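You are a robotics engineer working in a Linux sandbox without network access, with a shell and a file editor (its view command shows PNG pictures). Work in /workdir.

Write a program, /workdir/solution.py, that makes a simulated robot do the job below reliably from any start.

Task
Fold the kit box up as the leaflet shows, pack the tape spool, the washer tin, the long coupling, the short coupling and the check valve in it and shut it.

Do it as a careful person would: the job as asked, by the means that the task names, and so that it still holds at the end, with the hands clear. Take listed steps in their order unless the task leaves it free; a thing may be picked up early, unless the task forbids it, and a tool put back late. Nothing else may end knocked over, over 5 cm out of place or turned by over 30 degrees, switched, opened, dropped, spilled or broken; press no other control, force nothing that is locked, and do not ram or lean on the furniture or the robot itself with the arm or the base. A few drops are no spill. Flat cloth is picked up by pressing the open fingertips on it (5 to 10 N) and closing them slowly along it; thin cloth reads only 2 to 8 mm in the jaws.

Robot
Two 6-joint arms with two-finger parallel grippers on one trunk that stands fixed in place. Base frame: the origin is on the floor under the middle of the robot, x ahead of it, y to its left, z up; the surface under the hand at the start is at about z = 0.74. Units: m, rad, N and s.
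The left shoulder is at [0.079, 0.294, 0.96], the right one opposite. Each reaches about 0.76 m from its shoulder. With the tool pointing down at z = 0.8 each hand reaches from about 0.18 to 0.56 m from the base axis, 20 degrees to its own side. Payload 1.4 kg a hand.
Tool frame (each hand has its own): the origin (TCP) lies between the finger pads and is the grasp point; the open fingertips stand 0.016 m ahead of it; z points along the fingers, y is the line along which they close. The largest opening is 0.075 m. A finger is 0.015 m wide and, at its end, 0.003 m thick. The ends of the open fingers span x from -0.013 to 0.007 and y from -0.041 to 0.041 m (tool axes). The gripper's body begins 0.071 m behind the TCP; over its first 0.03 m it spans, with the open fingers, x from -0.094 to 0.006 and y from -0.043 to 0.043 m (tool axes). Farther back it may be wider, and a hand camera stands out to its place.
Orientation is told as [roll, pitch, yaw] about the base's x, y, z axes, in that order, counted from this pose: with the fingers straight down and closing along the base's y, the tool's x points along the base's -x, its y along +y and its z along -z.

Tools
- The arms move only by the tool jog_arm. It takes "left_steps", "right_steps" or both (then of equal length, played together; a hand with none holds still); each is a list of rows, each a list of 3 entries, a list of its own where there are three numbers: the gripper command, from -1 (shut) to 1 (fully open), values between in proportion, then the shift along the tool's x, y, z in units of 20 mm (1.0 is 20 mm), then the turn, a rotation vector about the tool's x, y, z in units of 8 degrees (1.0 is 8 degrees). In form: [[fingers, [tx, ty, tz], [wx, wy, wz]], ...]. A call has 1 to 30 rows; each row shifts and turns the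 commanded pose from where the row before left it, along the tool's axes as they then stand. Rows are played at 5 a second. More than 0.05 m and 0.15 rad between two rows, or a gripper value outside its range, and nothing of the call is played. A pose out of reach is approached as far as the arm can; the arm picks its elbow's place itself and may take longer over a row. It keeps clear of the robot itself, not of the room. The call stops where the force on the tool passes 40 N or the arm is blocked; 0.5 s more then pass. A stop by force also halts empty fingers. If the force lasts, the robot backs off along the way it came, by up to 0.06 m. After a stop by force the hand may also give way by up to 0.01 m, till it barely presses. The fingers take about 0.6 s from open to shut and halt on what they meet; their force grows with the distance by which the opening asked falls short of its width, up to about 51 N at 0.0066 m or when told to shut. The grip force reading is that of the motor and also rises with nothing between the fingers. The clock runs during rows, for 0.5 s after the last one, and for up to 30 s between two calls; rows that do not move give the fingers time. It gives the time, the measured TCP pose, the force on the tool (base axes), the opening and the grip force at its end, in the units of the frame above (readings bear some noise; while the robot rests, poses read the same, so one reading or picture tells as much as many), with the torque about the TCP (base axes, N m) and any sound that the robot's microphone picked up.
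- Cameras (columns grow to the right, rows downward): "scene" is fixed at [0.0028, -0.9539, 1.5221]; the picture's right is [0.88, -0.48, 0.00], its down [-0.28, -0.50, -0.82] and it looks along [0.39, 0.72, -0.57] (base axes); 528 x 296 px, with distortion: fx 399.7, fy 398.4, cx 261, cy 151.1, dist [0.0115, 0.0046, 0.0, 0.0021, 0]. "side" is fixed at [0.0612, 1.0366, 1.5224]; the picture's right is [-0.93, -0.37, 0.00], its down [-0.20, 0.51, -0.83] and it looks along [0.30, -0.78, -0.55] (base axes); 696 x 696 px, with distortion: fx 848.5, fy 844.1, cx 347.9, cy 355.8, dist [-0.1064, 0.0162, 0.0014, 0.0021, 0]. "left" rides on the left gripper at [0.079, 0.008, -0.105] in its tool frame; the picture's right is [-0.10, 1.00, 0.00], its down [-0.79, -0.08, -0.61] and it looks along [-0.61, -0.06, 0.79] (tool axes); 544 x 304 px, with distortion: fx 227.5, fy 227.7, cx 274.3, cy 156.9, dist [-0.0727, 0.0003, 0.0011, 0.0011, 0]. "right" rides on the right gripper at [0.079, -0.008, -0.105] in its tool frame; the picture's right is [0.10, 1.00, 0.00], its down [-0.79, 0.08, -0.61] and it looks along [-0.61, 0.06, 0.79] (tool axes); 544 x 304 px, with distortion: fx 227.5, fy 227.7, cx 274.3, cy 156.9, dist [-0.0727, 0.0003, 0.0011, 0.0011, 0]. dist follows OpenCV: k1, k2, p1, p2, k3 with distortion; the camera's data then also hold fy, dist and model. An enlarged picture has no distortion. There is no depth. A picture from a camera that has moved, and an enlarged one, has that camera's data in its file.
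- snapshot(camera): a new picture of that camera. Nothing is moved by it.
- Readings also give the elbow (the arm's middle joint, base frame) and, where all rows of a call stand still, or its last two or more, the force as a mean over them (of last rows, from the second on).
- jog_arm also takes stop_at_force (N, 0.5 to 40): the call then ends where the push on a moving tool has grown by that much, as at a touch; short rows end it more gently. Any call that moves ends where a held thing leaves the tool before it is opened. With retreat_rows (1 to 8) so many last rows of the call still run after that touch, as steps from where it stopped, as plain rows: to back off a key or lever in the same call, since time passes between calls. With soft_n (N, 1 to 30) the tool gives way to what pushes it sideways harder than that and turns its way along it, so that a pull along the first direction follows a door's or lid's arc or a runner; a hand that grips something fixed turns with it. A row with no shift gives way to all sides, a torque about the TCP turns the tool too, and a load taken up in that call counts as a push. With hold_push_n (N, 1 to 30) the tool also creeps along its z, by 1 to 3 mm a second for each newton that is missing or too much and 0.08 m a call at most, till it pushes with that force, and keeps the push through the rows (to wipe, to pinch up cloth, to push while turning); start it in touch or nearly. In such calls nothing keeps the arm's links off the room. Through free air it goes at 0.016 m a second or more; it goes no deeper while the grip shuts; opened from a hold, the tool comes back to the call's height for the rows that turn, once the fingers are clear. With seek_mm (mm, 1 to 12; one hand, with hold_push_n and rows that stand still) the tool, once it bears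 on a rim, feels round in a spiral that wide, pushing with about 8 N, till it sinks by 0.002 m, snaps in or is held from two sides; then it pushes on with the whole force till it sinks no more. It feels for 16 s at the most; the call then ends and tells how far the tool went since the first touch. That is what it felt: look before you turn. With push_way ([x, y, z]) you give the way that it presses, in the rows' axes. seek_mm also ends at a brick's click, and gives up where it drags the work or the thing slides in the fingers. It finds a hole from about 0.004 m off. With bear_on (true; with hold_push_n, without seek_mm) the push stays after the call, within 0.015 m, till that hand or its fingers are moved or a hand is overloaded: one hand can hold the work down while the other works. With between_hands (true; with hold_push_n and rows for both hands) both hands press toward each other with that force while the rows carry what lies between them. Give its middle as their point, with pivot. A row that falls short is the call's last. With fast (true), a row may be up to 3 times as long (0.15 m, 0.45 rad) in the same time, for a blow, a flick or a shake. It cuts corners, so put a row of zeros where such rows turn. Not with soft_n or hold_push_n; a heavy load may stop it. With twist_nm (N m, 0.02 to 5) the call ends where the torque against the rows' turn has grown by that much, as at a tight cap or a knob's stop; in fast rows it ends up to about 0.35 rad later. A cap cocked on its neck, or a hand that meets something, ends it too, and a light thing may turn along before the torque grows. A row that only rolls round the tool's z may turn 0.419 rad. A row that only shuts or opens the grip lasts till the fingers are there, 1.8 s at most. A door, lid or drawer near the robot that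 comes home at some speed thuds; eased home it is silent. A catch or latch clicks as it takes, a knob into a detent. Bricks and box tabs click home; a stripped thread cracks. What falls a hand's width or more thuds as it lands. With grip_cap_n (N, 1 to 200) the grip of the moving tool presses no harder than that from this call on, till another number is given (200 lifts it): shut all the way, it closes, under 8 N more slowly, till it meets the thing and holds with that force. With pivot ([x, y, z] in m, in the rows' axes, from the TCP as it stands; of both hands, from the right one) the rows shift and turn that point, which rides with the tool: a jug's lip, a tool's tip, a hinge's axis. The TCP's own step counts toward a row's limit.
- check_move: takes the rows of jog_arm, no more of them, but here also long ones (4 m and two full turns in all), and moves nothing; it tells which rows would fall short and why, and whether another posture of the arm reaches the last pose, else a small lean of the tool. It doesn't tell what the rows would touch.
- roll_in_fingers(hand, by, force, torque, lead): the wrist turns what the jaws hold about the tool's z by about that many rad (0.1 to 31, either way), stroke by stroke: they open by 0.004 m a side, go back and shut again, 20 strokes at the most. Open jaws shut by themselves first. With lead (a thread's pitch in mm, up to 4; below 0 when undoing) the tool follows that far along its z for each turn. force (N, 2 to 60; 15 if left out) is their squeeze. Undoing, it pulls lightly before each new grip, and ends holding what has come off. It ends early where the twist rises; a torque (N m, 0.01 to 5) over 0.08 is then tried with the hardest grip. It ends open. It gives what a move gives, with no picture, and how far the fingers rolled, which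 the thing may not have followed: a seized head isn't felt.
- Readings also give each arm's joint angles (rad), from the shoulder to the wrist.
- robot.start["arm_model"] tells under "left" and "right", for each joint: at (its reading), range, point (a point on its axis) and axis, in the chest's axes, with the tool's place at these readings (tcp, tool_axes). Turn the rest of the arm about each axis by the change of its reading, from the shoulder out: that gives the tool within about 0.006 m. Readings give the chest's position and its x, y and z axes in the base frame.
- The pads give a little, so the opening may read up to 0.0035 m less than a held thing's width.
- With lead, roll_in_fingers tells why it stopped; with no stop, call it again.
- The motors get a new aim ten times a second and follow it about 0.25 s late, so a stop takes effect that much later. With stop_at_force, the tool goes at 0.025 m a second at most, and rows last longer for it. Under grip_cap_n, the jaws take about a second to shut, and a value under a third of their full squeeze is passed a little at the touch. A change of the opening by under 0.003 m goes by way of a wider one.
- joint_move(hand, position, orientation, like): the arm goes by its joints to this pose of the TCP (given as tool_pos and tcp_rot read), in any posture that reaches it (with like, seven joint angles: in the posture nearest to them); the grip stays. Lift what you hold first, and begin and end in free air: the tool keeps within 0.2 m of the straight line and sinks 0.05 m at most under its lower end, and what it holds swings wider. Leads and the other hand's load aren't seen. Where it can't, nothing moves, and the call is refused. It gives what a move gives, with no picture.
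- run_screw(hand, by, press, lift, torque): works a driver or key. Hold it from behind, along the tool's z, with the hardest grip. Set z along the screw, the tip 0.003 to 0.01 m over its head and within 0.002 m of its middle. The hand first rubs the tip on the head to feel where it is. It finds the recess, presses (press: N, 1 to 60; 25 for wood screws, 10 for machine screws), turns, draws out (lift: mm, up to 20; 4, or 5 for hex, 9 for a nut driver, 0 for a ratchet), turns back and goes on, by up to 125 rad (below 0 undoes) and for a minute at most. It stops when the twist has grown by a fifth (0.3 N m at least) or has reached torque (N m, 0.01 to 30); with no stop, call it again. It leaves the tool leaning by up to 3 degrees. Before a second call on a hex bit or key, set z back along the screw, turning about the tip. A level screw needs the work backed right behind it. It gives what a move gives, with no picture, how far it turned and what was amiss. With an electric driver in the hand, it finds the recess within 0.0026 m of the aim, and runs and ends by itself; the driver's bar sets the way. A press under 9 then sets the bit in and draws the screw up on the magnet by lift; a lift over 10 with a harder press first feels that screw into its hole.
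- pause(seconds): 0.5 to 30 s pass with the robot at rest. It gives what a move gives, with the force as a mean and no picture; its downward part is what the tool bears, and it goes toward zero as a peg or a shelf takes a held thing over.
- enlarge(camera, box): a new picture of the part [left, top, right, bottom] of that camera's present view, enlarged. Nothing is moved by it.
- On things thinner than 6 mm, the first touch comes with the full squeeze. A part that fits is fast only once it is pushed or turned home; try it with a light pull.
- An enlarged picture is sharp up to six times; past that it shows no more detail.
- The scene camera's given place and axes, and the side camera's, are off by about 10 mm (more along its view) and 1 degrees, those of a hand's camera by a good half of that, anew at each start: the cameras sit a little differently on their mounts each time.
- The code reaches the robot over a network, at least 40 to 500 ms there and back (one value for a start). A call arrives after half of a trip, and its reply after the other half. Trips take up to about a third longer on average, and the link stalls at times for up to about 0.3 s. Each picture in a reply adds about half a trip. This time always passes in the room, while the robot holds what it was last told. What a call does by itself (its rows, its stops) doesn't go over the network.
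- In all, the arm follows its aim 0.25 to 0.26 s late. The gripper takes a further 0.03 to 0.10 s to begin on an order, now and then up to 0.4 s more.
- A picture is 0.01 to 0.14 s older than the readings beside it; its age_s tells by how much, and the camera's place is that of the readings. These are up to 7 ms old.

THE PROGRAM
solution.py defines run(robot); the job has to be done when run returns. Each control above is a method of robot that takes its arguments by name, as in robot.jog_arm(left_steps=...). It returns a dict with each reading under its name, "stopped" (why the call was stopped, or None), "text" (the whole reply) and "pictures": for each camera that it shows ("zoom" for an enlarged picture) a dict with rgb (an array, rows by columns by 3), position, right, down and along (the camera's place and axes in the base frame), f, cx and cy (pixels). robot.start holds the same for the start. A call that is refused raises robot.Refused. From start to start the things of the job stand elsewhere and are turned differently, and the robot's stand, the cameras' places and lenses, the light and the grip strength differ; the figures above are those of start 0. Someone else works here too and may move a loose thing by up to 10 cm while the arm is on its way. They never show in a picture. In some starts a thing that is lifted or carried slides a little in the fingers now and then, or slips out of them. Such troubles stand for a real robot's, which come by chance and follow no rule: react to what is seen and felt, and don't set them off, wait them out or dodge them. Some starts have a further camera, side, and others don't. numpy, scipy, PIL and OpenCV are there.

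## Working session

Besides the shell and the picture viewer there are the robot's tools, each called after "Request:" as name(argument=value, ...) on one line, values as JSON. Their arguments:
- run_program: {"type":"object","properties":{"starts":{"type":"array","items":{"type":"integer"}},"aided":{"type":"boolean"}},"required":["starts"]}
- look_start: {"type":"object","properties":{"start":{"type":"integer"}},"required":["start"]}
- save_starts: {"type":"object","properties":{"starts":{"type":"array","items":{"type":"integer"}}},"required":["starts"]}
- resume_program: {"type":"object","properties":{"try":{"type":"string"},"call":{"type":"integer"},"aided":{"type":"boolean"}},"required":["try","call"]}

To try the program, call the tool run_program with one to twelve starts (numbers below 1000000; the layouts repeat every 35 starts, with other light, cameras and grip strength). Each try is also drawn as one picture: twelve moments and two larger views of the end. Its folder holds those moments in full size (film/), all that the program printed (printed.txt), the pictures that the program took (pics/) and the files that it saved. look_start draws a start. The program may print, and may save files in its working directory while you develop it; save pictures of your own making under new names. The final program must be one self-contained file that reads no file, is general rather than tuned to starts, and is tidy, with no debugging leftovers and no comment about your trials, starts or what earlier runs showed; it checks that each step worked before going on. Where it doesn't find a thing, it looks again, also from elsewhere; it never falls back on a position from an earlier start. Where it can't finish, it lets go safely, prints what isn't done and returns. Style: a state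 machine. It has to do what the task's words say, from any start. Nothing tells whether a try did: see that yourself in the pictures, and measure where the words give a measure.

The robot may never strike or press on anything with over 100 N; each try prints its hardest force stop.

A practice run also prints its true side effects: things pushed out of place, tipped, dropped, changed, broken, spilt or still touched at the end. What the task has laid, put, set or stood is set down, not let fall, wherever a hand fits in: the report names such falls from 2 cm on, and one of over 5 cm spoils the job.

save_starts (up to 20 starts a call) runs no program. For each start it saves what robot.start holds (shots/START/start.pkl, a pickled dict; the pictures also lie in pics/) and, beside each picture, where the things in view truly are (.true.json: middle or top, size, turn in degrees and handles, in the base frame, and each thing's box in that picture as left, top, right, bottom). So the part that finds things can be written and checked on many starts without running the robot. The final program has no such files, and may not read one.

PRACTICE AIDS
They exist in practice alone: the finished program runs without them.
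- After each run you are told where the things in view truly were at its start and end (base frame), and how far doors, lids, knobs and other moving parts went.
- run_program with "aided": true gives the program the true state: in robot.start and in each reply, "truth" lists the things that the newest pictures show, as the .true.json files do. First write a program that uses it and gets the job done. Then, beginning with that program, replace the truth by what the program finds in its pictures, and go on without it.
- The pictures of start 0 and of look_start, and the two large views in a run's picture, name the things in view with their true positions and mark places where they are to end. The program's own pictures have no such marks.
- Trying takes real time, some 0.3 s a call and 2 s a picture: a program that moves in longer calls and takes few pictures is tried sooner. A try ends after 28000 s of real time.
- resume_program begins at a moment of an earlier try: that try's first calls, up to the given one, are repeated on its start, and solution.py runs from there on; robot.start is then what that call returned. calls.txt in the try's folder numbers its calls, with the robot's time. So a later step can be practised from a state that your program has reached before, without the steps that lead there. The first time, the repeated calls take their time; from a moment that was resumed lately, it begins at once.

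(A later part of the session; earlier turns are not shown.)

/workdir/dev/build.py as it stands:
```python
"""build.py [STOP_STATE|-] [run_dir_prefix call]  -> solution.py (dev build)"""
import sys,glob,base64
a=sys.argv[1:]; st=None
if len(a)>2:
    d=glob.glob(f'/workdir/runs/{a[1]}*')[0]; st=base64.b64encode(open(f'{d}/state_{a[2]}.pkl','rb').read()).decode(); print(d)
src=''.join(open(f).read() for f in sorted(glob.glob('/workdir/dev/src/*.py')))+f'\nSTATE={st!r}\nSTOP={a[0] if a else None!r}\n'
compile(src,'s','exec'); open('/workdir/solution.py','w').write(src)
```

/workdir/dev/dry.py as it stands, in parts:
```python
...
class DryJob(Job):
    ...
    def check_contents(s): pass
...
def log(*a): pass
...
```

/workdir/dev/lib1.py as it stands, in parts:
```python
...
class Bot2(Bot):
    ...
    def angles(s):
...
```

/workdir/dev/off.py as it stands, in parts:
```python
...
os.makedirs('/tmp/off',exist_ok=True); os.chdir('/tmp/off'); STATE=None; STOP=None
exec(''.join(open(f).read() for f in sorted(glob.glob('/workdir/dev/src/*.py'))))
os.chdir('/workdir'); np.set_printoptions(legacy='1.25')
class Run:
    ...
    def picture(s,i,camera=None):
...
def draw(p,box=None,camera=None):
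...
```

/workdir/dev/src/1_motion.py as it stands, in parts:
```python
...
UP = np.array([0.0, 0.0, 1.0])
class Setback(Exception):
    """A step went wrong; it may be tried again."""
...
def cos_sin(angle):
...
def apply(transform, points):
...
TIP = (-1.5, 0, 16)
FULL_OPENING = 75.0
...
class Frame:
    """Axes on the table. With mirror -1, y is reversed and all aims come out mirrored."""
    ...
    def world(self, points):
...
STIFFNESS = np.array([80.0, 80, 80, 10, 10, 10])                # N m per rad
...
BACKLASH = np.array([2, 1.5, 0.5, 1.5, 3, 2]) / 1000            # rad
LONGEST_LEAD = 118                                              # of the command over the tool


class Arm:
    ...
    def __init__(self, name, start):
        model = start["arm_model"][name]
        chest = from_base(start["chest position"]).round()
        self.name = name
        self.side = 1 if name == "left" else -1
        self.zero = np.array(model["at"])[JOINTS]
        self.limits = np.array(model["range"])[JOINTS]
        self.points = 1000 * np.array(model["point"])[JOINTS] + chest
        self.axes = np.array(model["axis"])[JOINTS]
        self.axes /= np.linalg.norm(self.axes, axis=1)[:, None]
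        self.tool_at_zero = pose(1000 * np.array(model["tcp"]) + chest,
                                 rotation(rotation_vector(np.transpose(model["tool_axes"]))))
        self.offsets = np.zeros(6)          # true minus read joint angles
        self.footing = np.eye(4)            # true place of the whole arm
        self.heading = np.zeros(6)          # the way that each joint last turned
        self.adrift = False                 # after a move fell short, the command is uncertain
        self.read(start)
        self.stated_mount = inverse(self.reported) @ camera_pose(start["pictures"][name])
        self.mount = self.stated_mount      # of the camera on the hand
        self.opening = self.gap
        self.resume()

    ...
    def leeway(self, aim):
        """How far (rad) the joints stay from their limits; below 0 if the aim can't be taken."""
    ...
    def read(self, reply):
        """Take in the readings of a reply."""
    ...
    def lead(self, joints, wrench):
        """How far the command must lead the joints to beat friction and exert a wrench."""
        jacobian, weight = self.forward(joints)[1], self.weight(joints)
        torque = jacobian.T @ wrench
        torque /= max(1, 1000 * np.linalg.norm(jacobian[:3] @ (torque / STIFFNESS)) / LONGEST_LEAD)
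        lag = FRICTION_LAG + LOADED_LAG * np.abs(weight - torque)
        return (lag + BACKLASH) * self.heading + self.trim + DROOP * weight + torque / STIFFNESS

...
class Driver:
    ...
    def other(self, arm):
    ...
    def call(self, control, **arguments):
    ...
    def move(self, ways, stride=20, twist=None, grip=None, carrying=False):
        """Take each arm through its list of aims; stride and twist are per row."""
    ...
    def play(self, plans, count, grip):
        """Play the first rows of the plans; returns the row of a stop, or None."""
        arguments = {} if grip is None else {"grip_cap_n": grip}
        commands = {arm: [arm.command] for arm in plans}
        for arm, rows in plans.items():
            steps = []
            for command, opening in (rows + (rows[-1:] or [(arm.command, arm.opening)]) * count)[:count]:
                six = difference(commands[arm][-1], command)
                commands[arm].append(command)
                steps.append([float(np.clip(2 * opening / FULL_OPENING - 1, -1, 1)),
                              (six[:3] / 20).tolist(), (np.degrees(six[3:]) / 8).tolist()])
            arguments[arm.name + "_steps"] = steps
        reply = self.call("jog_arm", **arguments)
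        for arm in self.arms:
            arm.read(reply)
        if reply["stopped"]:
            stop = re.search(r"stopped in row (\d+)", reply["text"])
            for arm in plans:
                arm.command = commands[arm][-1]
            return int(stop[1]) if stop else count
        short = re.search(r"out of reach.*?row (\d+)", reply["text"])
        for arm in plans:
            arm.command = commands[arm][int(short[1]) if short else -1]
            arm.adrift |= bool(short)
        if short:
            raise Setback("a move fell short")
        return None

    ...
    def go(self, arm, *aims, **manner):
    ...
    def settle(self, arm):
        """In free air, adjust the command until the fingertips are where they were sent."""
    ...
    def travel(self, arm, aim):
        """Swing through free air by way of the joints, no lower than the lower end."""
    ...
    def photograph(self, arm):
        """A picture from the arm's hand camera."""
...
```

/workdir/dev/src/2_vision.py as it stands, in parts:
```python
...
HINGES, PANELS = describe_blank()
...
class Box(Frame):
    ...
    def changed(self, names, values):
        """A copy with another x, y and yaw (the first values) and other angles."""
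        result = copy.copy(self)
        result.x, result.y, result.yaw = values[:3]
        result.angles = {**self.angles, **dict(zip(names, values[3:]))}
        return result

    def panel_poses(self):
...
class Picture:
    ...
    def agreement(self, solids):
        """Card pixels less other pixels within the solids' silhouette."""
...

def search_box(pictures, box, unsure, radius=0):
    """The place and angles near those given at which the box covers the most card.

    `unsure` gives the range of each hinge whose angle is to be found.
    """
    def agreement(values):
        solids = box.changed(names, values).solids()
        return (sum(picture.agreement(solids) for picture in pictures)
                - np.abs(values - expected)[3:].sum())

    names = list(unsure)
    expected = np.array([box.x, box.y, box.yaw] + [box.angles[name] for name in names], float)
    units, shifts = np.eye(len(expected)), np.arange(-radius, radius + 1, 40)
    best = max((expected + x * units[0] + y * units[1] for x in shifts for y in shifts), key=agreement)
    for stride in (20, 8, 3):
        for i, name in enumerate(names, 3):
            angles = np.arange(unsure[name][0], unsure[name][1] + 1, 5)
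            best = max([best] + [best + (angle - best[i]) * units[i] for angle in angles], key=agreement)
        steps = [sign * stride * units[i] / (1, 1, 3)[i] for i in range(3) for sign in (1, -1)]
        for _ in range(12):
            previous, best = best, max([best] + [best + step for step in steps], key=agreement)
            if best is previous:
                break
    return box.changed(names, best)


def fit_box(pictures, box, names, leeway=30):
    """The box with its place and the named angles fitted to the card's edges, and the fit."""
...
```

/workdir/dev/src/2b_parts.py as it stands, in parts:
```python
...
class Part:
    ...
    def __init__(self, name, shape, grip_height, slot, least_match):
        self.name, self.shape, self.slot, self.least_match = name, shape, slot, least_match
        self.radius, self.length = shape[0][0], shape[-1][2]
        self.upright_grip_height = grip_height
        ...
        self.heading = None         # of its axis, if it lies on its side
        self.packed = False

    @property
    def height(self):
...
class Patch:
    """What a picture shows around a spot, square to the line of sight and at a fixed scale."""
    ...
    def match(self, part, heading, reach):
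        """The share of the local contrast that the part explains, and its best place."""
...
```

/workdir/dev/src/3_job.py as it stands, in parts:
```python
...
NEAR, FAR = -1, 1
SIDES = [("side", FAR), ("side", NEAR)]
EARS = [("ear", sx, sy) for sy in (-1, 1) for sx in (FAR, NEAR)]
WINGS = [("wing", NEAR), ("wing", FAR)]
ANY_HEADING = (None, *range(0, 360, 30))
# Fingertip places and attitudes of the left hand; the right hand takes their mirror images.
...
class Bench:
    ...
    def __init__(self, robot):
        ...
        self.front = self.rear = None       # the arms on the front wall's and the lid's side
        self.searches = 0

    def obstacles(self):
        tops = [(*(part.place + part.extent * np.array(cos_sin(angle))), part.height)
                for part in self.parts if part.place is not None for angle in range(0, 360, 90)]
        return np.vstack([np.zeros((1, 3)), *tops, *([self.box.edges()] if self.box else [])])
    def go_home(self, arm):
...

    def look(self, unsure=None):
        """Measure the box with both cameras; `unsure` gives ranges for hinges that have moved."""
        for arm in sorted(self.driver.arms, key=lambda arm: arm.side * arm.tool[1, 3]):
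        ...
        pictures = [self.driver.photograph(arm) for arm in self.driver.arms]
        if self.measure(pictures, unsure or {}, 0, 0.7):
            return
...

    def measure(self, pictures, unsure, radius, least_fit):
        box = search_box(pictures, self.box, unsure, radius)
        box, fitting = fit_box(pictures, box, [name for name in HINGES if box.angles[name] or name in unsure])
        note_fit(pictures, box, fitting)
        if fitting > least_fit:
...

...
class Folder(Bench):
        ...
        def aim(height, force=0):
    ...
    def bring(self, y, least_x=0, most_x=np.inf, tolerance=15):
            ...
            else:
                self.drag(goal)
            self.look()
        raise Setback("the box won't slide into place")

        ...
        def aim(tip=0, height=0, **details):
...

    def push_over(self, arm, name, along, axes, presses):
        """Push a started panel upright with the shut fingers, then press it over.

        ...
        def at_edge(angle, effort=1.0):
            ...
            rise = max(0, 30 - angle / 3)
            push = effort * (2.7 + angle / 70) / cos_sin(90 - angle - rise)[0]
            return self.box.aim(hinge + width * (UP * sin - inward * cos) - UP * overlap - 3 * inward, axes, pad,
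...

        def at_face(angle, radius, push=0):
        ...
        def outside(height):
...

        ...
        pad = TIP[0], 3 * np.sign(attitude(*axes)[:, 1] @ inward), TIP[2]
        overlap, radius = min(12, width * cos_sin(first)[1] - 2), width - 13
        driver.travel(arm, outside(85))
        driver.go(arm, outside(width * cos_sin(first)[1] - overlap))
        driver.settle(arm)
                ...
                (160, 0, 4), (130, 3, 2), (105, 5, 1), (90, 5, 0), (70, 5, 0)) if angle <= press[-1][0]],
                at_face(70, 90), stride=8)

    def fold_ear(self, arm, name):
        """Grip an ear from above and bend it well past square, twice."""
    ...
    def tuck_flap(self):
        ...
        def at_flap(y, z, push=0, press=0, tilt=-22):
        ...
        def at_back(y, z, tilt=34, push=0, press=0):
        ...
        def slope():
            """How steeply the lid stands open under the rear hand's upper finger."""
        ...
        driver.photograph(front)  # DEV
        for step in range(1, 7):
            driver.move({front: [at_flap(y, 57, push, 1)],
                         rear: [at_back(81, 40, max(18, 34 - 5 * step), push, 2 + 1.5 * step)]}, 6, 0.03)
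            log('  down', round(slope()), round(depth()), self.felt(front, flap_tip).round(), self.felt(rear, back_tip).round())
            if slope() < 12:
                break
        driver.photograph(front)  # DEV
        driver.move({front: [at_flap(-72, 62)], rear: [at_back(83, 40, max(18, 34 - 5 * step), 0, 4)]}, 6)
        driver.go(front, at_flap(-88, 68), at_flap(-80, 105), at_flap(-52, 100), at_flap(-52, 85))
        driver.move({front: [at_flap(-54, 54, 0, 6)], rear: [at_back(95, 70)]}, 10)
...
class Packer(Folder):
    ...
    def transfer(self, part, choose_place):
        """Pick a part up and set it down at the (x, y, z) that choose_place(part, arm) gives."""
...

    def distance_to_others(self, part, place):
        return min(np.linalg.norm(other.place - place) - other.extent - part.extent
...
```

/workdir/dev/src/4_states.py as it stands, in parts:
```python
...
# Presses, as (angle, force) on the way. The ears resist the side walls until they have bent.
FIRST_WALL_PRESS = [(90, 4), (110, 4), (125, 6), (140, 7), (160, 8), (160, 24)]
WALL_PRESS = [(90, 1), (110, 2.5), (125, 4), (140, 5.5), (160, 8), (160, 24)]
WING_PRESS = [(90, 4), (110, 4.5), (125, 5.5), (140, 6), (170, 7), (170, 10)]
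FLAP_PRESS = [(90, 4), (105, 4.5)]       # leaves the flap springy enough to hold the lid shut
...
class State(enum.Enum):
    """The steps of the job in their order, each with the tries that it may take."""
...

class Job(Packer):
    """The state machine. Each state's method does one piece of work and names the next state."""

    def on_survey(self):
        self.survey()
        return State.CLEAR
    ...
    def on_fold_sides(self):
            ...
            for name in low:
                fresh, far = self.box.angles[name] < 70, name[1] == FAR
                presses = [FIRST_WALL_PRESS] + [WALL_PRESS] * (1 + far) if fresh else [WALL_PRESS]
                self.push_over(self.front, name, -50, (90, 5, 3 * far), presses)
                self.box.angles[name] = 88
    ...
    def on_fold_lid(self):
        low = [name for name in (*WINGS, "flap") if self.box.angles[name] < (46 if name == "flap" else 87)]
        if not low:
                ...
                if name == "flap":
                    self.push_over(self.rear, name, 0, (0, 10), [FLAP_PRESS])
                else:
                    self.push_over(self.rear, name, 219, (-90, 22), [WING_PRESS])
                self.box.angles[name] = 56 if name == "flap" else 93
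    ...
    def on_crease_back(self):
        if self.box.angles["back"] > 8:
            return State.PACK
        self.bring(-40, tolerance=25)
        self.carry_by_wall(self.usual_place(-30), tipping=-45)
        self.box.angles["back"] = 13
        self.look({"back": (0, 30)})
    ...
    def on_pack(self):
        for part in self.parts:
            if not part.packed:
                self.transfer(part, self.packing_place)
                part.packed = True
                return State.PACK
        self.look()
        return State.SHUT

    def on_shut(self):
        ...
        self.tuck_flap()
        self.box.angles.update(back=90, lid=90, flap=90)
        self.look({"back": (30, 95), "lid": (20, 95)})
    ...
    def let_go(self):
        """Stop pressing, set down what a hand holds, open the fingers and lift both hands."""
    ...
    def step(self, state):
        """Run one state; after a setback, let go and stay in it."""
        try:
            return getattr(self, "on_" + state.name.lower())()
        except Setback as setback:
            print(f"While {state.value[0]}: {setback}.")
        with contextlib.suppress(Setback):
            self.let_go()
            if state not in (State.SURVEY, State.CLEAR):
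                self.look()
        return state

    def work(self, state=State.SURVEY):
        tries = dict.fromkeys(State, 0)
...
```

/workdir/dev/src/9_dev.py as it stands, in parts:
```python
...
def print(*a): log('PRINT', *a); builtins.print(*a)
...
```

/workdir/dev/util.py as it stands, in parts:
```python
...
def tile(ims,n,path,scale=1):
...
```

```bash
cd /workdir && cat > /tmp/a.py <<'E'
exec(open('dev/off.py').read())
ims=[]
for d in ['064_start13','062_start13','064_start10']:
    R=Run(d)
    ids=[i for i,p in enumerate(R.pics) if R.calls[p['call']]['by'] in('look','<listcomp>')]
    last=max([c['n'] for c in R.calls if c['by']=='transfer'])
    ids=[i for i in ids if R.calls[R.pics[i]['call']]['n']>last][:2]
    for i in ids:
        p=R.picture(i); ims.append(draw(p))
        for part in R.job.parts:
            if part.place is None: continue
            pa=Patch(p,part.place); t=R.pics[i]['truth'][part.name]
            builtins.print(d,i,part.name,part.place.round(),pa.match(part,None,20) if pa.in_view else None,t.get('centre') or t.get('top'))
tile(ims,2,'/tmp/o.png',1)
E
python /tmp/a.py
```

```text
064_start13 87 tape spool [341. -52.] None [0.339, -0.043, 0.751]
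064_start13 87 washer tin [423. -54.] None [0.423, -0.052, 0.753]
064_start13 87 check valve [337.   4.] None [0.332, 0.007, 0.755]
064_start13 87 short coupling [428.   2.] None [0.424, 0.0, 0.757]
064_start13 87 long coupling [381.  -2.] None [0.374, -0.003, 0.764]
064_start13 88 tape spool [341. -52.] (0.50490785, array([339.9, -40.8])) [0.339, -0.043, 0.751]
064_start13 88 washer tin [423. -54.] None [0.423, -0.052, 0.753]
064_start13 88 check valve [337.   4.] None [0.332, 0.007, 0.755]
064_start13 88 short coupling [428.   2.] None [0.424, 0.0, 0.757]
064_start13 88 long coupling [381.  -2.] None [0.374, -0.003, 0.764]
062_start13 75 tape spool [340. -51.] None [0.338, -0.046, 0.751]
062_start13 75 washer tin [422. -53.] None [0.423, -0.051, 0.753]
062_start13 75 check valve [336.   5.] None [0.331, 0.008, 0.755]
062_start13 75 short coupling [427.   3.] None [0.422, 0.003, 0.757]
062_start13 75 long coupling [380.  -1.] None [0.372, 0.0, 0.764]
062_start13 76 tape spool [340. -51.] (0.4854217, array([338.7, -44. ])) [0.338, -0.046, 0.751]
062_start13 76 washer tin [422. -53.] None [0.423, -0.051, 0.753]
062_start13 76 check valve [336.   5.] None [0.331, 0.008, 0.755]
062_start13 76 short coupling [427.   3.] None [0.422, 0.003, 0.757]
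062_start13 76 long coupling [380.  -1.] None [0.372, 0.0, 0.764]
064_start10 113 tape spool [340. -53.] None [0.34, -0.05, 0.751]
064_start10 113 washer tin [844. 232.] None [0.844, 0.236, 0.75]
064_start10 113 check valve [ 406. -378.] None [0.407, -0.378, 0.752]
064_start10 113 short coupling [ 492 -385] None [0.494, -0.389, 0.754]
064_start10 113 long coupling [ 337. -444.] None [0.338, -0.443, 0.761]
064_start10 114 tape spool [340. -53.] None [0.34, -0.05, 0.751]
064_start10 114 washer tin [844. 232.] (0.86630005, array([840.1, 230.7])) [0.844, 0.236, 0.75]
064_start10 114 check valve [ 406. -378.] None [0.407, -0.378, 0.752]
064_start10 114 short coupling [ 492 -385] None [0.494, -0.389, 0.754]
064_start10 114 long coupling [ 337. -444.] None [0.338, -0.443, 0.761]
```

View /tmp/o.png

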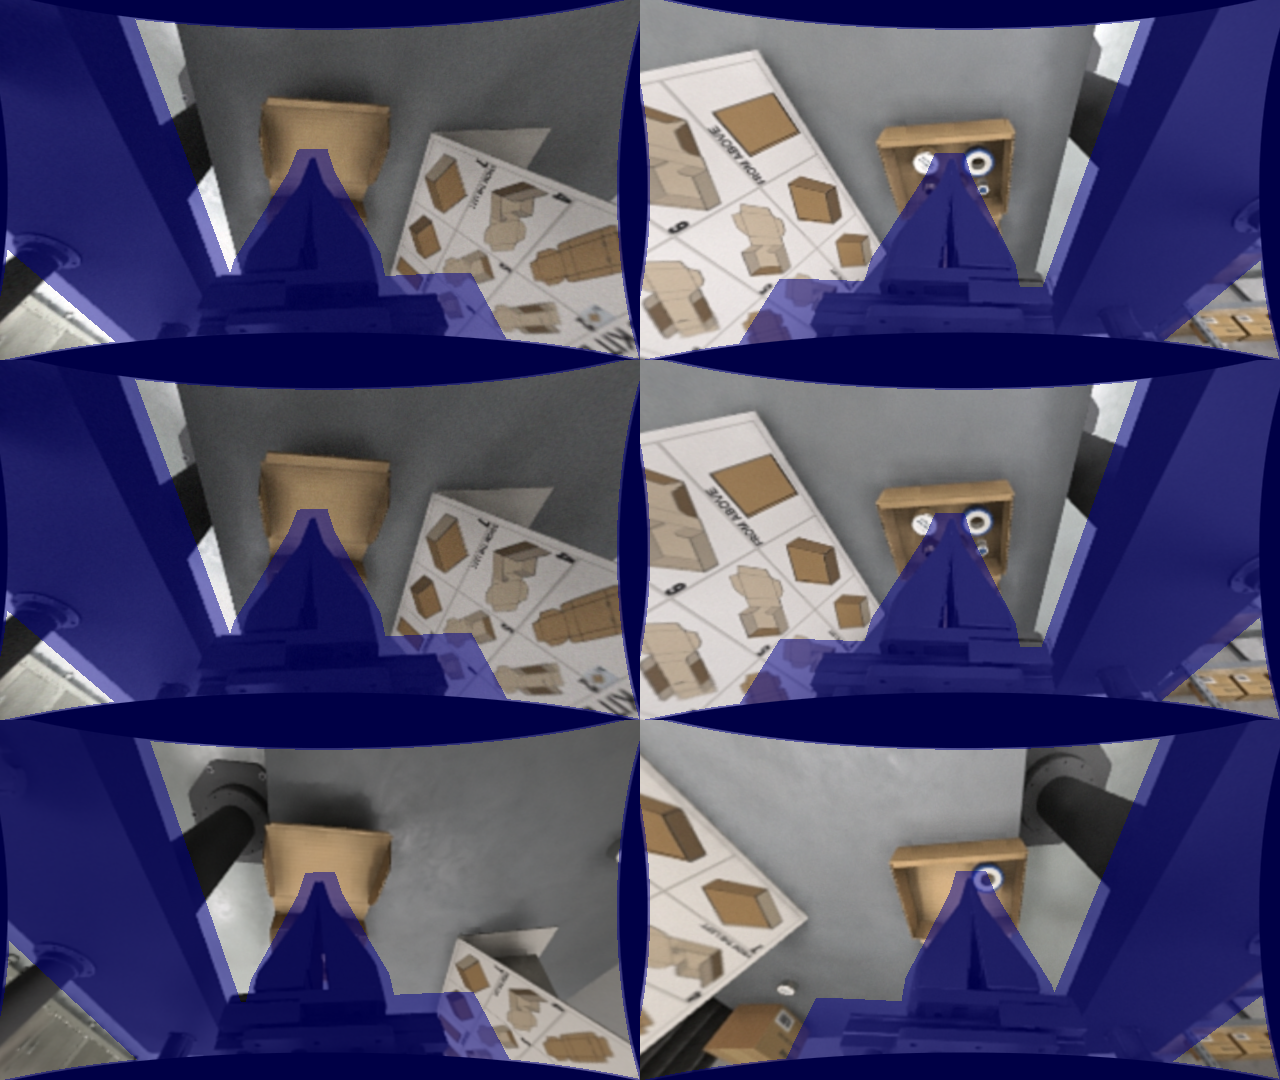

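```bash
cd /workdir && cp -r dev/src dev/src_064 && cat > /tmp/p.py <<'E'
import re
def sub(f,a,b,n=1):
    f='/workdir/dev/src/'+f; s=open(f).read(); assert s.count(a)==n,(f,a,s.count(a)); open(f,'w').write(s.replace(a,b))
M,V,P,J,S='1_motion.py','2_vision.py','2b_parts.py','3_job.py','4_states.py'
E
cp /tmp/p.py dev/p.py; cat > /tmp/a.py <<'E'
exec(open('/workdir/dev/p.py').read())
# lead cap and blocked stops
sub(M,'LONGEST_LEAD = 118                                              # of the command over the tool\n','')
sub(M,'''        self.adrift = False                 # after''','''        self.longest_lead = np.array([0.116, 0.35])     # of the command over the tool, m and rad
        self.adrift = False                 # after''')
sub(M,'''        torque /= max(1, 1000 * np.linalg.norm(jacobian[:3] @ (torque / STIFFNESS)) / LONGEST_LEAD)
''','''        give = np.linalg.norm((jacobian @ (torque / STIFFNESS)).reshape(2, 3), axis=1)
        torque /= max(1, *give / self.longest_lead)
''')
sub(M,'''                arm.command = commands[arm][-1]
            return int''','''                arm.command = commands[arm][-1]
                if "blocked" in reply["stopped"]:
                    arm.longest_lead = 0.98 * arm.longest_lead
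            return int''')
# search with outcomes
sub(V,'''def search_box(pictures, box, unsure, radius=0):
    """The place and angles near those given at which the box covers the most card.

    `unsure` gives the range of each hinge whose angle is to be found.
    """''','''def search_box(pictures, box, unsure, radius):
    """The box, moved by up to `radius`, as it covers the most card, and how much that is.

    `unsure` gives the range of each hinge whose angle is to be found.
    """''')
sub(V,'    return box.changed(names, best)\n','    return box.changed(names, best), agreement(best)\n')
sub(J,'''        self.searches = 0

''','''        self.searches = 0
        self.unsure = {}                    # the range of each hinge that the present work may move
        self.mishaps = []                   # angles that it may leave when it fails

''')
sub(J,'''    def look(self, unsure=None):
        """Measure the box with both cameras; `unsure` gives ranges for hinges that have moved."""''','''    def look(self):
        """Measure the box with both cameras; if it isn't as expected, also from elsewhere."""''')
sub(J,'self.measure(pictures, unsure or {}, ','self.measure(pictures, ',2)
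sub(J,'''    def measure(self, pictures, unsure, radius, least_fit):
        box = search_box(pictures, self.box, unsure, radius)
        box, fitting = fit_box(pictures, box, [name for name in HINGES if box.angles[name] or name in unsure])
''','''    def measure(self, pictures, radius, least_fit):
        guesses = [self.box.bent(angles) for angles in ({}, *self.mishaps)]
        box, _ = max((search_box(pictures, guess, self.unsure, radius) for guess in guesses),
                     key=lambda found: found[1])
        box, fitting = fit_box(pictures, box, [name for name in HINGES if box.angles[name]])
        box = box.bent({name: max(low, box.angles[name]) for name, (low, _) in self.unsure.items()})
''')
sub(V,'''        result = copy.copy(self)
        result.x, result.y, result.yaw = values[:3]
        result.angles = {**self.angles, **dict(zip(names, values[3:]))}
        return result
''','''        result = self.bent(dict(zip(names, values[3:])))
        result.x, result.y, result.yaw = values[:3]
        return result

    def bent(self, angles):
        """A copy with some other angles."""
        result = copy.copy(self)
        result.angles = {**self.angles, **angles}
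        return result
''')
# push_over
sub(J,'def push_over(self, arm, name, along, axes, presses):','def push_over(self, arm, name, along, radius, axes, presses):')
sub(J,'''            push = effort * (2.7''','''            overlap = np.interp(angle, (first, 80), (min(12, width * cos_sin(first)[1] - 2), width - radius))
            push = effort * (2.7''')
sub(J,'''        overlap, radius = min(12, width * cos_sin(first)[1] - 2), width - 13
''','')
sub(J,'outside(width * cos_sin(first)[1] - overlap))','outside(max(2, width * cos_sin(first)[1] - 12)))')
sub(J,'''                at_face(70, 90), stride=8)
''','''                at_face(70, 90), stride=8)
            radius = min(radius + np.clip(width - 10 - reach, -6, 6) / 2, width - 4)
''')
# tuck
sub(J,'''        for step in range(1, 7):
            driver.move({front: [at_flap(y, 57, push, 1)],
                         rear: [at_back(81, 40, max(18, 34 - 5 * step), push, 2 + 1.5 * step)]}, 6, 0.03)
''','''        y, push = min(y, -59), min(push, 4)
        for share in (0.2, 0.4, 0.6, 0.8, 1, 1.2):
            height, tilt = 40 - 10 * min(share, 1), 34 - 14 * min(share, 1)
            driver.move({front: [at_flap(y, 56 - 6 * share, push, 1)],
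                         rear: [at_back(81, height, tilt, push, 2 + 7.5 * share)]}, 6, 0.03)
''')
sub(J,'''            if slope() < 12:
                break
''','''            if slope() < 12:
                break
        else:
            raise Setback("the lid won't go down")
''')
sub(J,'at_back(83, 40, max(18, 34 - 5 * step), 0, 4)','at_back(83, height, tilt, 0, 4)')
E
python /tmp/a.py; cat dev/dry.py
```

```text
"""kinematic dry run: python dev/dry.py start edge [verbose]"""
import sys; sys.path.insert(0,'/workdir/dev')
exec(open('/workdir/dev/off.py').read())
import hand as H
from scipy.spatial import ConvexHull
Job.step=_step
def truth_of(s):
    tr={}
    for f in glob.glob(f'/workdir/shots/{s}/pics/*.true.json'):
        j=json.load(open(f))
        for t in (j if isinstance(j,list) else j['things']): tr[t['name']]=t
    return tr
class Fake:
    class Refused(Exception): pass
PATH={}; WORST={}; ROWS={}; CUR=[None]
_lead=Arm.lead
def lead(s,j,w): PATH.setdefault(s,[]).append((s.true_pose(j),s.opening,j)); return _lead(s,j,w)
Arm.lead=lead
def who():
    n=[f.name for f in traceback.extract_stack() if f.name not in ('who','note','play','move','mv','go','settle','__enter__','__exit__')]
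    return n[-2]+'>'+n[-1]
def note(kind,v,extra=''):
    k=(CUR[0],who(),kind)
    if k not in WORST or v<WORST[k][0]: WORST[k]=(round(v),extra)
def m(T): T=T.copy(); T[:3,3]/=1000; return T
_move=Driver.move
def mv(s,ways,*a,**k):
    PATH.clear(); _move(s,ways,*a,**k)
    P={arm:PATH.get(arm) or [(arm.target,arm.opening,arm.wanted)] for arm in s.arms}
    free=who().endswith('travel')
    for i in range(max(map(len,P.values()))):
        (A,wa,ja),(B,wb,jb)=[P[arm][min(i,len(P[arm])-1)] for arm in s.arms]
        if np.linalg.norm((A-B)[:3,3])<420:
            g=H.gap(m(A),round(wa/10)*10,m(B),round(wb/10)*10)
            if g[0]<14: note('hands',g[0],g[1:])
        for arm,T,w,j in zip(s.arms,(A,B),(wa,wb),(ja,jb)):
            if arm not in ways: continue
            hs=hand_hulls(w); c=apply(T,np.vstack(hs))
            x=c[c[:,2]<200,0].min(initial=999)
            if x<176: note('trunk',x)
            z=apply(T,np.vstack(hs[-4:]))[:,2].min()
            if z<6: note('table',z)
            l=min((j-arm.limits[:,0]).min(),(arm.limits[:,1]-j).min())
            if l<0.04: note('limit',l*1000,(arm.name,j.round(2)))
            if c[:,0].max()>590 and CUR[0] not in('CLEAR','PACK'): note('far',-c[:,0].max())
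            if free and JOB.box is not None and c[:,2].min()<230:
                e=carry(JOB.box.panel_poses()[EDGE_PANELS],EDGE_POINTS)
                d=H.cloud(round(w/10)*10)[2].query(apply(inverse(T),e)/1000,distance_upper_bound=.03)[0].min()*1000
                if d<14: note('box',d,(arm.name,T[:3,3].round()))
                for p in JOB.parts:
                    if p.place is not None:
                        d=H.cloud(round(w/10)*10)[2].query(apply(inverse(T),[(*p.place,p.height)])/1000,distance_upper_bound=.05)[0].min()*1000
                        if d<20: note('part',d,p.name)
Driver.move=mv
def play(s,plans,count,grip):
    ROWS[CUR[0]]=ROWS.get(CUR[0],0)+count*.2+.9
    for arm,rows in plans.items():
        last=arm.command
        for c,o in rows[:count]:
            six=difference(last,c); last=c
            assert np.linalg.norm(six[:3])<49.9 and np.linalg.norm(six[3:])<.1499
        arm.command=last; arm.joints=arm.wanted; arm.tool=arm.target; arm.reported=arm.forward(arm.joints)[0]
        w=who(); arm.squeeze=10
        arm.gap=max(arm.opening,45 if w.endswith('>crease') else 30 if 'pick' in w or 'transfer' in w else 8.5 if 'raise_lid' in w else 2.2 if 'ear' in w or 'by_wall' in w else 0)
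        if 'pick' in w and 'valve' in JOB.cur.name: arm.gap=19
    s.clicks=2
Driver.play=play
class DryJob(Job):
    def survey(s):
        s.box=None
        for arm in s.driver.arms: s.go_home(arm)
        for arm in s.driver.arms:
            list(s.view_table(arm)); s.box=true_box(TR); n=len(list(s.view_blank(arm))); s.go_home(arm)
            if n<9: print('views',n)
        s.rear,s.front=s.driver.arms[::s.box.mirror]; s.table_edge=EDGE
        for p in s.parts: p.place=1000*np.array(TR[p.name]['centre'][:2])
    def measure(s,*a,**k):
        if CUR[0]=='CREASE_SIDES': pass
        return True
    def glance(s,arm): pass
    def see_close(s,arm,part): s.cur=part; return True
    def pull_closer(s,arm,part):
        super().pull_closer(arm,part); way=part.place-arm.points[0,:2]; s.back=part,arm.points[0,:2]+way/np.linalg.norm(way)*610; print('pulled',part.name)
    def find_lost_parts(s):
        if any(p.place is None for p in s.parts): s.back[0].place=s.back[1]
    def check_contents(s): pass
    def step(s,state):
        CUR[0]=state.name
        try: return getattr(s,'on_'+state.name.lower())()
        except Setback as e: print('SETBACK',state.name,e,[f.name+':'+str(f.lineno) for f in traceback.extract_tb(e.__traceback__)][1:5]); return State.DONE
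Driver.photograph=lambda s,arm:None
def log(*a): pass
for spec in sys.argv[1:]:
    S,EDGE=map(int,spec.split(':')); TR=truth_of(S); WORST.clear(); ROWS.clear()
    r=Fake(); r.start=pickle.load(open(f'/workdir/shots/{S}/start.pkl','rb')); t=time.time()
    print('=====',spec); JOB=DryJob(r); JOB.work()
    for k,v in WORST.items(): print('  ',*k,*v)
    print('  sim s',round(sum(ROWS.values())),{k[:9]:round(v) for k,v in ROWS.items()} if spec==sys.argv[1] else '','real',round(time.time()-t))
```

```bash
cd /workdir && cat > /tmp/a.py <<'E'
exec(open('/workdir/dev/p.py').read())
sub(S,'''FIRST_WALL_PRESS = [(90, 4), (110, 4), (125, 6), (140, 7), (160, 8), (160, 24)]
WALL_PRESS = [(90, 1), (110, 2.5), (125, 4), (140, 5.5), (160, 8), (160, 24)]
''','''FIRST_WALL_PRESS = [(90, 4), (110, 4), (125, 6), (140, 7), (150, 10), (160, 16), (160, 24)]
WALL_PRESS = [(90, 1.5), (110, 3), (125, 5), (140, 7), (150, 10), (160, 16), (160, 24)]
''')
sub(S,'''class Job(Packer):''','''# The range in which each state may leave the hinges that it works on.
UNSURE = {State.CREASE_SIDES: dict.fromkeys(SIDES, (0, 60)),
          State.FOLD_SIDES: {**dict.fromkeys(SIDES, (0, 110)), **dict.fromkeys(EARS, (-50, 30))},
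          State.FOLD_EARS: dict.fromkeys(EARS, (-50, 90)),
          State.CREASE_FRONT: {"front": (0, 45)},
          State.ROLL_FRONT: {"front": (10, 100)},
          State.CREASE_LID: dict.fromkeys(LID_RIMS, (0, 60)),
          State.FOLD_LID: dict.fromkeys(LID_RIMS, (0, 110)),
          State.CREASE_BACK: {"back": (0, 40)},
          State.SHUT: {"lid": (0, 95), "back": (0, 95)}}
MISHAPS = {State.ROLL_FRONT: [dict(front=50, top=0, inner=0), dict(front=52, top=56, inner=61)],
           State.SHUT: [dict(back=50, lid=5, flap=55), dict(back=55, lid=45, flap=60)]}


class Job(Packer):''')
sub(J,'''ANY_HEADING =''','''LID_RIMS = [*WINGS, "flap"]
ANY_HEADING =''')
sub(J,'''WINGS = [("wing", NEAR), ("wing", FAR)]
LID_RIMS = [*WINGS, "flap"]''','''LID_RIMS = [("wing", NEAR), ("wing", FAR), "flap"]''')
sub(S,'(*WINGS, "flap")','LID_RIMS')
f='/workdir/dev/src/'+S; s=open(f).read(); s=re.sub(r'self\.look\(.+\)\n','self.look()\n',s); open(f,'w').write(s)
sub(S,'''                fresh, far = self.box.angles[name] < 70, name[1] == FAR
                presses = [FIRST_WALL_PRESS] + [WALL_PRESS] * (1 + far) if fresh else [WALL_PRESS]
                self.push_over(self.front, name, -50, (90, 5, 3 * far), presses)''','''                fresh, far = self.box.angles[name] < 70, name[1] == FAR
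                presses = [FIRST_WALL_PRESS] * int(fresh) + [WALL_PRESS] * (2 if far or not fresh else 1)
                self.push_over(self.front, name, -50, 43 if far else 38, (90, 5, 3 * far), presses)''')
sub(S,'name, 0, (0, 10)','name, 0, 30, (0, 10)')
sub(S,'name, 219, (-90','name, 219, 30, (-90')
sub(S,'tipping=-45','tipping=-56')
sub(S,'self.box.angles["back"] = 13','self.box.angles["back"] = 17')
sub(S,'self.box.angles["back"] > 8','self.box.angles["back"] > 7')
sub(S,'''        for part in self.parts:
            if not part.packed:
                self.transfer(part, self.packing_place)
                part.packed = True
                return State.PACK
        self.look()
        return State.SHUT
''','''        waiting = [part for part in self.parts if not part.packed]
        if not waiting:
            self.check_contents()
            self.look()
            return State.SHUT
        part = min(waiting, key=lambda part: part.tries // 3)
        part.tries += 1
        self.transfer(part, self.packing_place)
        part.packed = True
        return State.PACK
''')
sub(P,'''        self.packed = False
''','''        self.packed = False
        self.tries = 0
''')
sub(J,'''    def distance_to_others(''','''    def check_contents(self):
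        for arm, yaw in ((self.rear, -60), (self.front, 60)):
            self.go_home(self.driver.other(arm))
            self.driver.travel(arm, self.box.aim((0, 0, 0), (yaw, -12), np.array([20, 0, 115]), opening=FULL_OPENING))
            picture = self.driver.photograph(arm)
            for part in self.parts:
                patch = Patch(picture, part.place)
                log('  inside', part.name, patch.in_view and patch.match(part, part.heading, 20))

    def distance_to_others(''')
sub(S,'''        self.box.angles.update(back=90, lid=90, flap=90)''','''        self.box.angles.update(back=88, lid=93, flap=87)''')
sub(S,'''        try:
            return getattr(self, "on_" + state.name.lower())()
        except Setback as setback:
            print(f"While {state.value[0]}: {setback}.")
        with contextlib.suppress(Setback):
            self.let_go()
            if state not in (State.SURVEY, State.CLEAR):
                self.look()
        return state
''','''        self.unsure, self.mishaps = UNSURE.get(state, {}), MISHAPS.get(state, [])
        try:
            if self.disturbed:
                self.look()
                self.disturbed = False
            return getattr(self, "on_" + state.name.lower())()
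        except Setback as setback:
            print(f"While {state.value[0]}: {setback}.")
        with contextlib.suppress(Setback):
            self.let_go()
        self.disturbed = state is not State.SURVEY
        return state
''')
sub(S,'''"""Run one state; after a setback, let go and stay in it."""''','''"""Run one state; after a setback, let go, stay in it and begin with a look."""''')
sub(S,'''names the next state."""
''','''names the next state."""

    disturbed = False
''')
E
python /tmp/a.py; sed -i 's/    def check_contents(s): pass//; s/^def log(\*a): pass/def log(*a): pass\nclass Patch:\n    in_view=False\n    def __init__(s,*a): pass/' dev/dry.py; python dev/dry.py 13:190 17:300 10:292
```

```text
===== 13:190
views 8
views 8
SETBACK PACK the left hand can't reach [407. -68. 108.] ['on_pack:1924', 'check_contents:1706', 'travel:452']
The box is folded, packed and shut.
   CLEAR go_home>travel part 18 long coupling
  sim s 1090 {'SURVEY': 94, 'CLEAR': 70, 'CREASE_SI': 141, 'FOLD_SIDE': 93, 'FOLD_EARS': 170, 'CREASE_FR': 28, 'ROLL_FRON': 63, 'CREASE_LI': 182, 'FOLD_LID': 80, 'CREASE_BA': 30, 'PACK': 140} real 25
===== 17:300
views 8
views 8
SETBACK PACK the right hand can't reach [414.  68. 108.] ['on_pack:1924', 'check_contents:1706', 'travel:452']
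The box is folded, packed and shut.
  sim s 1145  real 21
===== 10:292
views 8
views 8
pulled washer tin
SETBACK PACK the left hand can't reach [407. -68. 108.] ['on_pack:1924', 'check_contents:1706', 'travel:452']
The box is folded, packed and shut.
  sim s 1149  real 22
```

```bash
cd /workdir && cat > /tmp/a.py <<'E'
exec(open('dev/off.py').read())
R=Run('064_start13'); L,Rr=R.job.driver.arms
for arm in (L,Rr):
  out=[]
  for yaw,lean,tilt,(bx,bz) in itertools.product(range(-100,21,20),(-20,-10,0),(-10,0,10),((-10,125),(10,125),(-10,160))):
    fr=Frame(mirror=arm.side); lw=[]
    for x,y in ((380,30),(400,-45),(380,-45)):
        aim=fr.aim((x,y,0),(yaw,lean,tilt),np.array([bx,0,bz]),opening=75); lw.append(arm.leeway(aim))
    cam=(aim.tool@arm.mount)[:3,3]-fr.world((x,y,0))
    if min(lw)>0.08: out.append((round(np.hypot(*cam[:2])/cam[2],2),yaw,lean,tilt,bx,bz,round(min(lw),2),cam.round()))
  for o in sorted(out,key=lambda o:o[0])[:12]: builtins.print(arm.name,*o)
  break
E
python /tmp/a.py
```

```text
left 0.22 -100 -10 -10 -10 125 0.18 [-22.  49. 243.]
left 0.25 20 -10 10 10 125 0.24 [-41.  42. 235.]
left 0.26 20 -10 10 -10 160 0.18 [-56.  44. 273.]
left 0.29 20 -10 10 -10 125 0.31 [-60.  36. 239.]
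left 0.31 -100 0 -10 10 125 0.44 [-17.  70. 232.]
left 0.31 -80 0 -10 10 125 0.24 [-40.  60. 232.]
left 0.35 -100 0 -10 -10 160 0.38 [-19.  91. 266.]
left 0.35 -80 0 -10 -10 160 0.22 [-49.  79. 266.]
left 0.37 -100 0 0 -10 125 0.09 [ 27.  83. 233.]
left 0.37 0 0 10 10 125 0.34 [-66.  52. 228.]
left 0.37 20 0 0 -10 125 0.13 [-85. -18. 233.]
left 0.37 20 0 10 10 125 0.5 [-80.  27. 228.]
```

```bash
cd /workdir && cat > /tmp/a.py <<'E'
exec(open('/workdir/dev/p.py').read())
sub(J,'''        for arm, yaw in ((self.rear, -60), (self.front, 60)):
            self.go_home(self.driver.other(arm))
            self.driver.travel(arm, self.box.aim((0, 0, 0), (yaw, -12), np.array([20, 0, 115]), opening=FULL_OPENING))
''','''        for arm in (self.front, self.rear):
            frame = Frame(self.box.x, self.box.y, 0, arm.side)
            self.go_home(self.driver.other(arm))
            self.driver.travel(arm, frame.aim((0, 0, 0), (-95, -5, -10), 125 * UP, opening=FULL_OPENING))
''')
E
python /tmp/a.py; python dev/dry.py 17:300 5:250; cat > dev/src/9z_test.py <<'E'


def _pull(self):
    part = self.parts[1]; arm = self.driver.arms[0]; d = self.driver
    def aim(inward, height, push=0, pull=0):
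        return Frame().aim(np.r_[part.place - inward * way, part.height + height],
                           (outward - 90 * arm.side, 0, -55 * arm.side), force=np.r_[-pull * way, -push], opening=0)
    way = part.place - arm.points[0, :2]
    outward, distance = np.degrees(np.arctan2(way[1], way[0])), np.linalg.norm(way)
    way, first = way / distance, -part.radius / 3
    def show(t):
        d.photograph(arm); d.call('snapshot', camera='scene')
        log(t, apply(arm.tool, TIP), TRUTH['washer tin'].get('centre'))
    d.travel(arm, aim(130, 110)); show('hover')
    d.go(arm, aim(first, 30)); show('30')
    d.go(arm, aim(first, 15)); d.settle(arm); show('15')
    for a in ((first, 8), (first, 3), (first, 1, 2), (first, 1, 5), (first + 5, 1, 5, 2), (20, 1, 5, 2), (50, 1, 5, 2), (86, 1, 5, 2)):
        d.go(arm, aim(*a), stride=6); show(a)
    raise Halt
Job.on_clear = _pull
E
python dev/build.py
```

```text
===== 17:300
views 8
views 8
The box is folded, packed and shut.
  sim s 1257 {'SURVEY': 99, 'CLEAR': 44, 'CREASE_SI': 176, 'FOLD_SIDE': 93, 'FOLD_EARS': 170, 'CREASE_FR': 28, 'ROLL_FRON': 63, 'CREASE_LI': 220, 'FOLD_LID': 80, 'CREASE_BA': 30, 'PACK': 161, 'SHUT': 93} real 25
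===== 5:250
views 8
views 8
The box is folded, packed and shut.
  sim s 1280  real 25
```

Request:
run_program(starts=[10], aided=true)

```text
start 10: the program ran to its end; ended at 169 s after 86 calls; force stops 0; side effects: none; picture: runs/065_start10/film.png
truly, at the start (base frame, m): kit box middle [0.486, -0.128, 0.741], turned 6.0 degrees; tape spool middle [0.432, 0.244, 0.748], turned 88.0 degrees; kit box inside top [0.486, -0.126, 0.743], turned 6.0 degrees; washer tin middle [0.752, 0.217, 0.75], turned -67.0 degrees; long coupling middle [0.338, -0.443, 0.761], turned 40.0 degrees; short coupling middle [0.314, -0.197, 0.754], turned -21.0 degrees; check valve middle [0.407, -0.378, 0.752], turned -154.0 degrees; kit box left front ear middle [0.38, -0.241, 0.741], turned to -0.0 degrees (shut 90.0, open 0.0); kit box inner wall middle [0.502, -0.286, 0.741], turned to -0.0 degrees (shut 90.0, open 0.0); kit box wall top middle [0.499, -0.258, 0.741], turned to -0.0 degrees (shut 90.0, open 0.0); kit box left lid wing middle [0.361, 0.064, 0.741], turned to 0.0 degrees (shut 90.0, open 0.0); kit box front wall middle [0.496, -0.229, 0.741], turned to -0.0 degrees (shut 90.0, open 0.0); kit box left back ear middle [0.36, -0.038, 0.741], turned to 0.0 degrees (shut 90.0, open 0.0); kit box left side middle [0.37, -0.139, 0.741], turned to 0.0 degrees (shut 90.0, open 0.0); kit box lid middle [0.467, 0.071, 0.741], turned to 0.0 degrees (shut 90.0, open 0.0); kit box back wall middle [0.476, -0.026, 0.741], turned to -0.0 degrees (shut 90.0, open 0.0)
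truly, at the end (base frame, m): kit box middle [0.486, -0.128, 0.741], turned 6.0 degrees; tape spool middle [0.432, 0.244, 0.748], turned 88.0 degrees; kit box inside top [0.486, -0.126, 0.743], turned 6.0 degrees; washer tin middle [0.79, 0.138, 0.75], turned -66.0 degrees; long coupling middle [0.338, -0.443, 0.761], turned 40.0 degrees; short coupling middle [0.314, -0.197, 0.754], turned -21.0 degrees; check valve middle [0.407, -0.378, 0.752], turned -154.0 degrees; kit box right lid wing middle [0.573, 0.084, 0.741], turned to 0.0 degrees (shut 90.0, open 0.0); kit box lid flap middle [0.458, 0.163, 0.741], turned to 0.0 degrees (shut 90.0, open 0.0); kit box left front ear middle [0.38, -0.241, 0.741], turned to -0.0 degrees (shut 90.0, open 0.0); kit box lid middle [0.467, 0.071, 0.741], turned to 0.0 degrees (shut 90.0, open 0.0); kit box right back ear middle [0.593, -0.015, 0.741], turned to 0.0 degrees (shut 90.0, open 0.0); kit box inner wall middle [0.502, -0.286, 0.741], turned to -0.0 degrees (shut 90.0, open 0.0); kit box wall top middle [0.499, -0.258, 0.741], turned to -0.0 degrees (shut 90.0, open 0.0); kit box front wall middle [0.496, -0.229, 0.741], turned to -0.0 degrees (shut 90.0, open 0.0); kit box left side middle [0.37, -0.139, 0.741], turned to 0.0 degrees (shut 90.0, open 0.0)
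truly, parts that move: kit box left front ear turns from 90 (shut) to 0 (open) degrees: -0 at the start, -0 to -0 on the way, -0 at the end; kit box inner wall turns from 90 (shut) to 0 (open) degrees: -0 at the start, -0 to -0 on the way, -0 at the end; kit box wall top turns from 90 (shut) to 0 (open) degrees: -0 at the start, -0 to -0 on the way, -0 at the end; kit box left lid wing turns from 90 (shut) to 0 (open) degrees: 0 at the start, 0 to 0 on the way, 0 at the end; kit box front wall turns from 90 (shut) to 0 (open) degrees: -0 at the start, -0 to -0 on the way, -0 at the end; kit box left back ear turns from 90 (shut) to 0 (open) degrees: 0 at the start, 0 to 0 on the way, 0 at the end; kit box left side turns from 90 (shut) to 0 (open) degrees: 0 at the start, 0 to 0 on the way, 0 at the end; kit box lid turns from 90 (shut) to 0 (open) degrees: 0 at the start, 0 to 0 on the way, 0 at the end
```

```bash
cd /workdir && tail -16 runs/065_start10/log.txt | cut -c1-200; cat > /tmp/a.py <<'E'
import sys,glob; sys.path.insert(0,'/workdir/dev')
from util import *
f=sorted(glob.glob('/workdir/runs/065_start10/pics/*left.png'))[-11:]
tile([np.array(Image.open(x).convert('RGB'))[40:260,130:420] for x in f[:9]],3,'/tmp/o.png',1)
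E
python /tmp/a.py
```

```text
  found tape spool 0.8 [430. 242.] None
  found long coupling 0.72 [ 337. -444.] None
  found check valve 0.7 [ 406. -378.] None
== CLEAR call 52 clock 119.9 real 87
hover [622.  230.8 130.4] [0.752, 0.217, 0.75]
30 [756.3 209.9  49.6] [0.79, 0.138, 0.75]
15 [759.  211.6  36.5] [0.79, 0.138, 0.75]
(-7.0, 8) [760.4 212.   32.4] [0.79, 0.138, 0.75]
(-7.0, 3) [760.2 212.4  26.3] [0.79, 0.138, 0.75]
(-7.0, 1, 2) [756.4 212.2  13. ] [0.79, 0.138, 0.75]
(-7.0, 1, 5) [750.2 213.    0.1] [0.79, 0.138, 0.75]
(-2.0, 1, 5, 2) [743.6 212.8  -0.5] [0.79, 0.138, 0.75]
(20, 1, 5, 2) [721.8 216.9  -0.3] [0.79, 0.138, 0.75]
(50, 1, 5, 2) [690.6 222.3  -0.1] [0.79, 0.138, 0.75]
(86, 1, 5, 2) [655.4 227.3  -0.1] [0.79, 0.138, 0.75]
END clock 167.2 real 123
```

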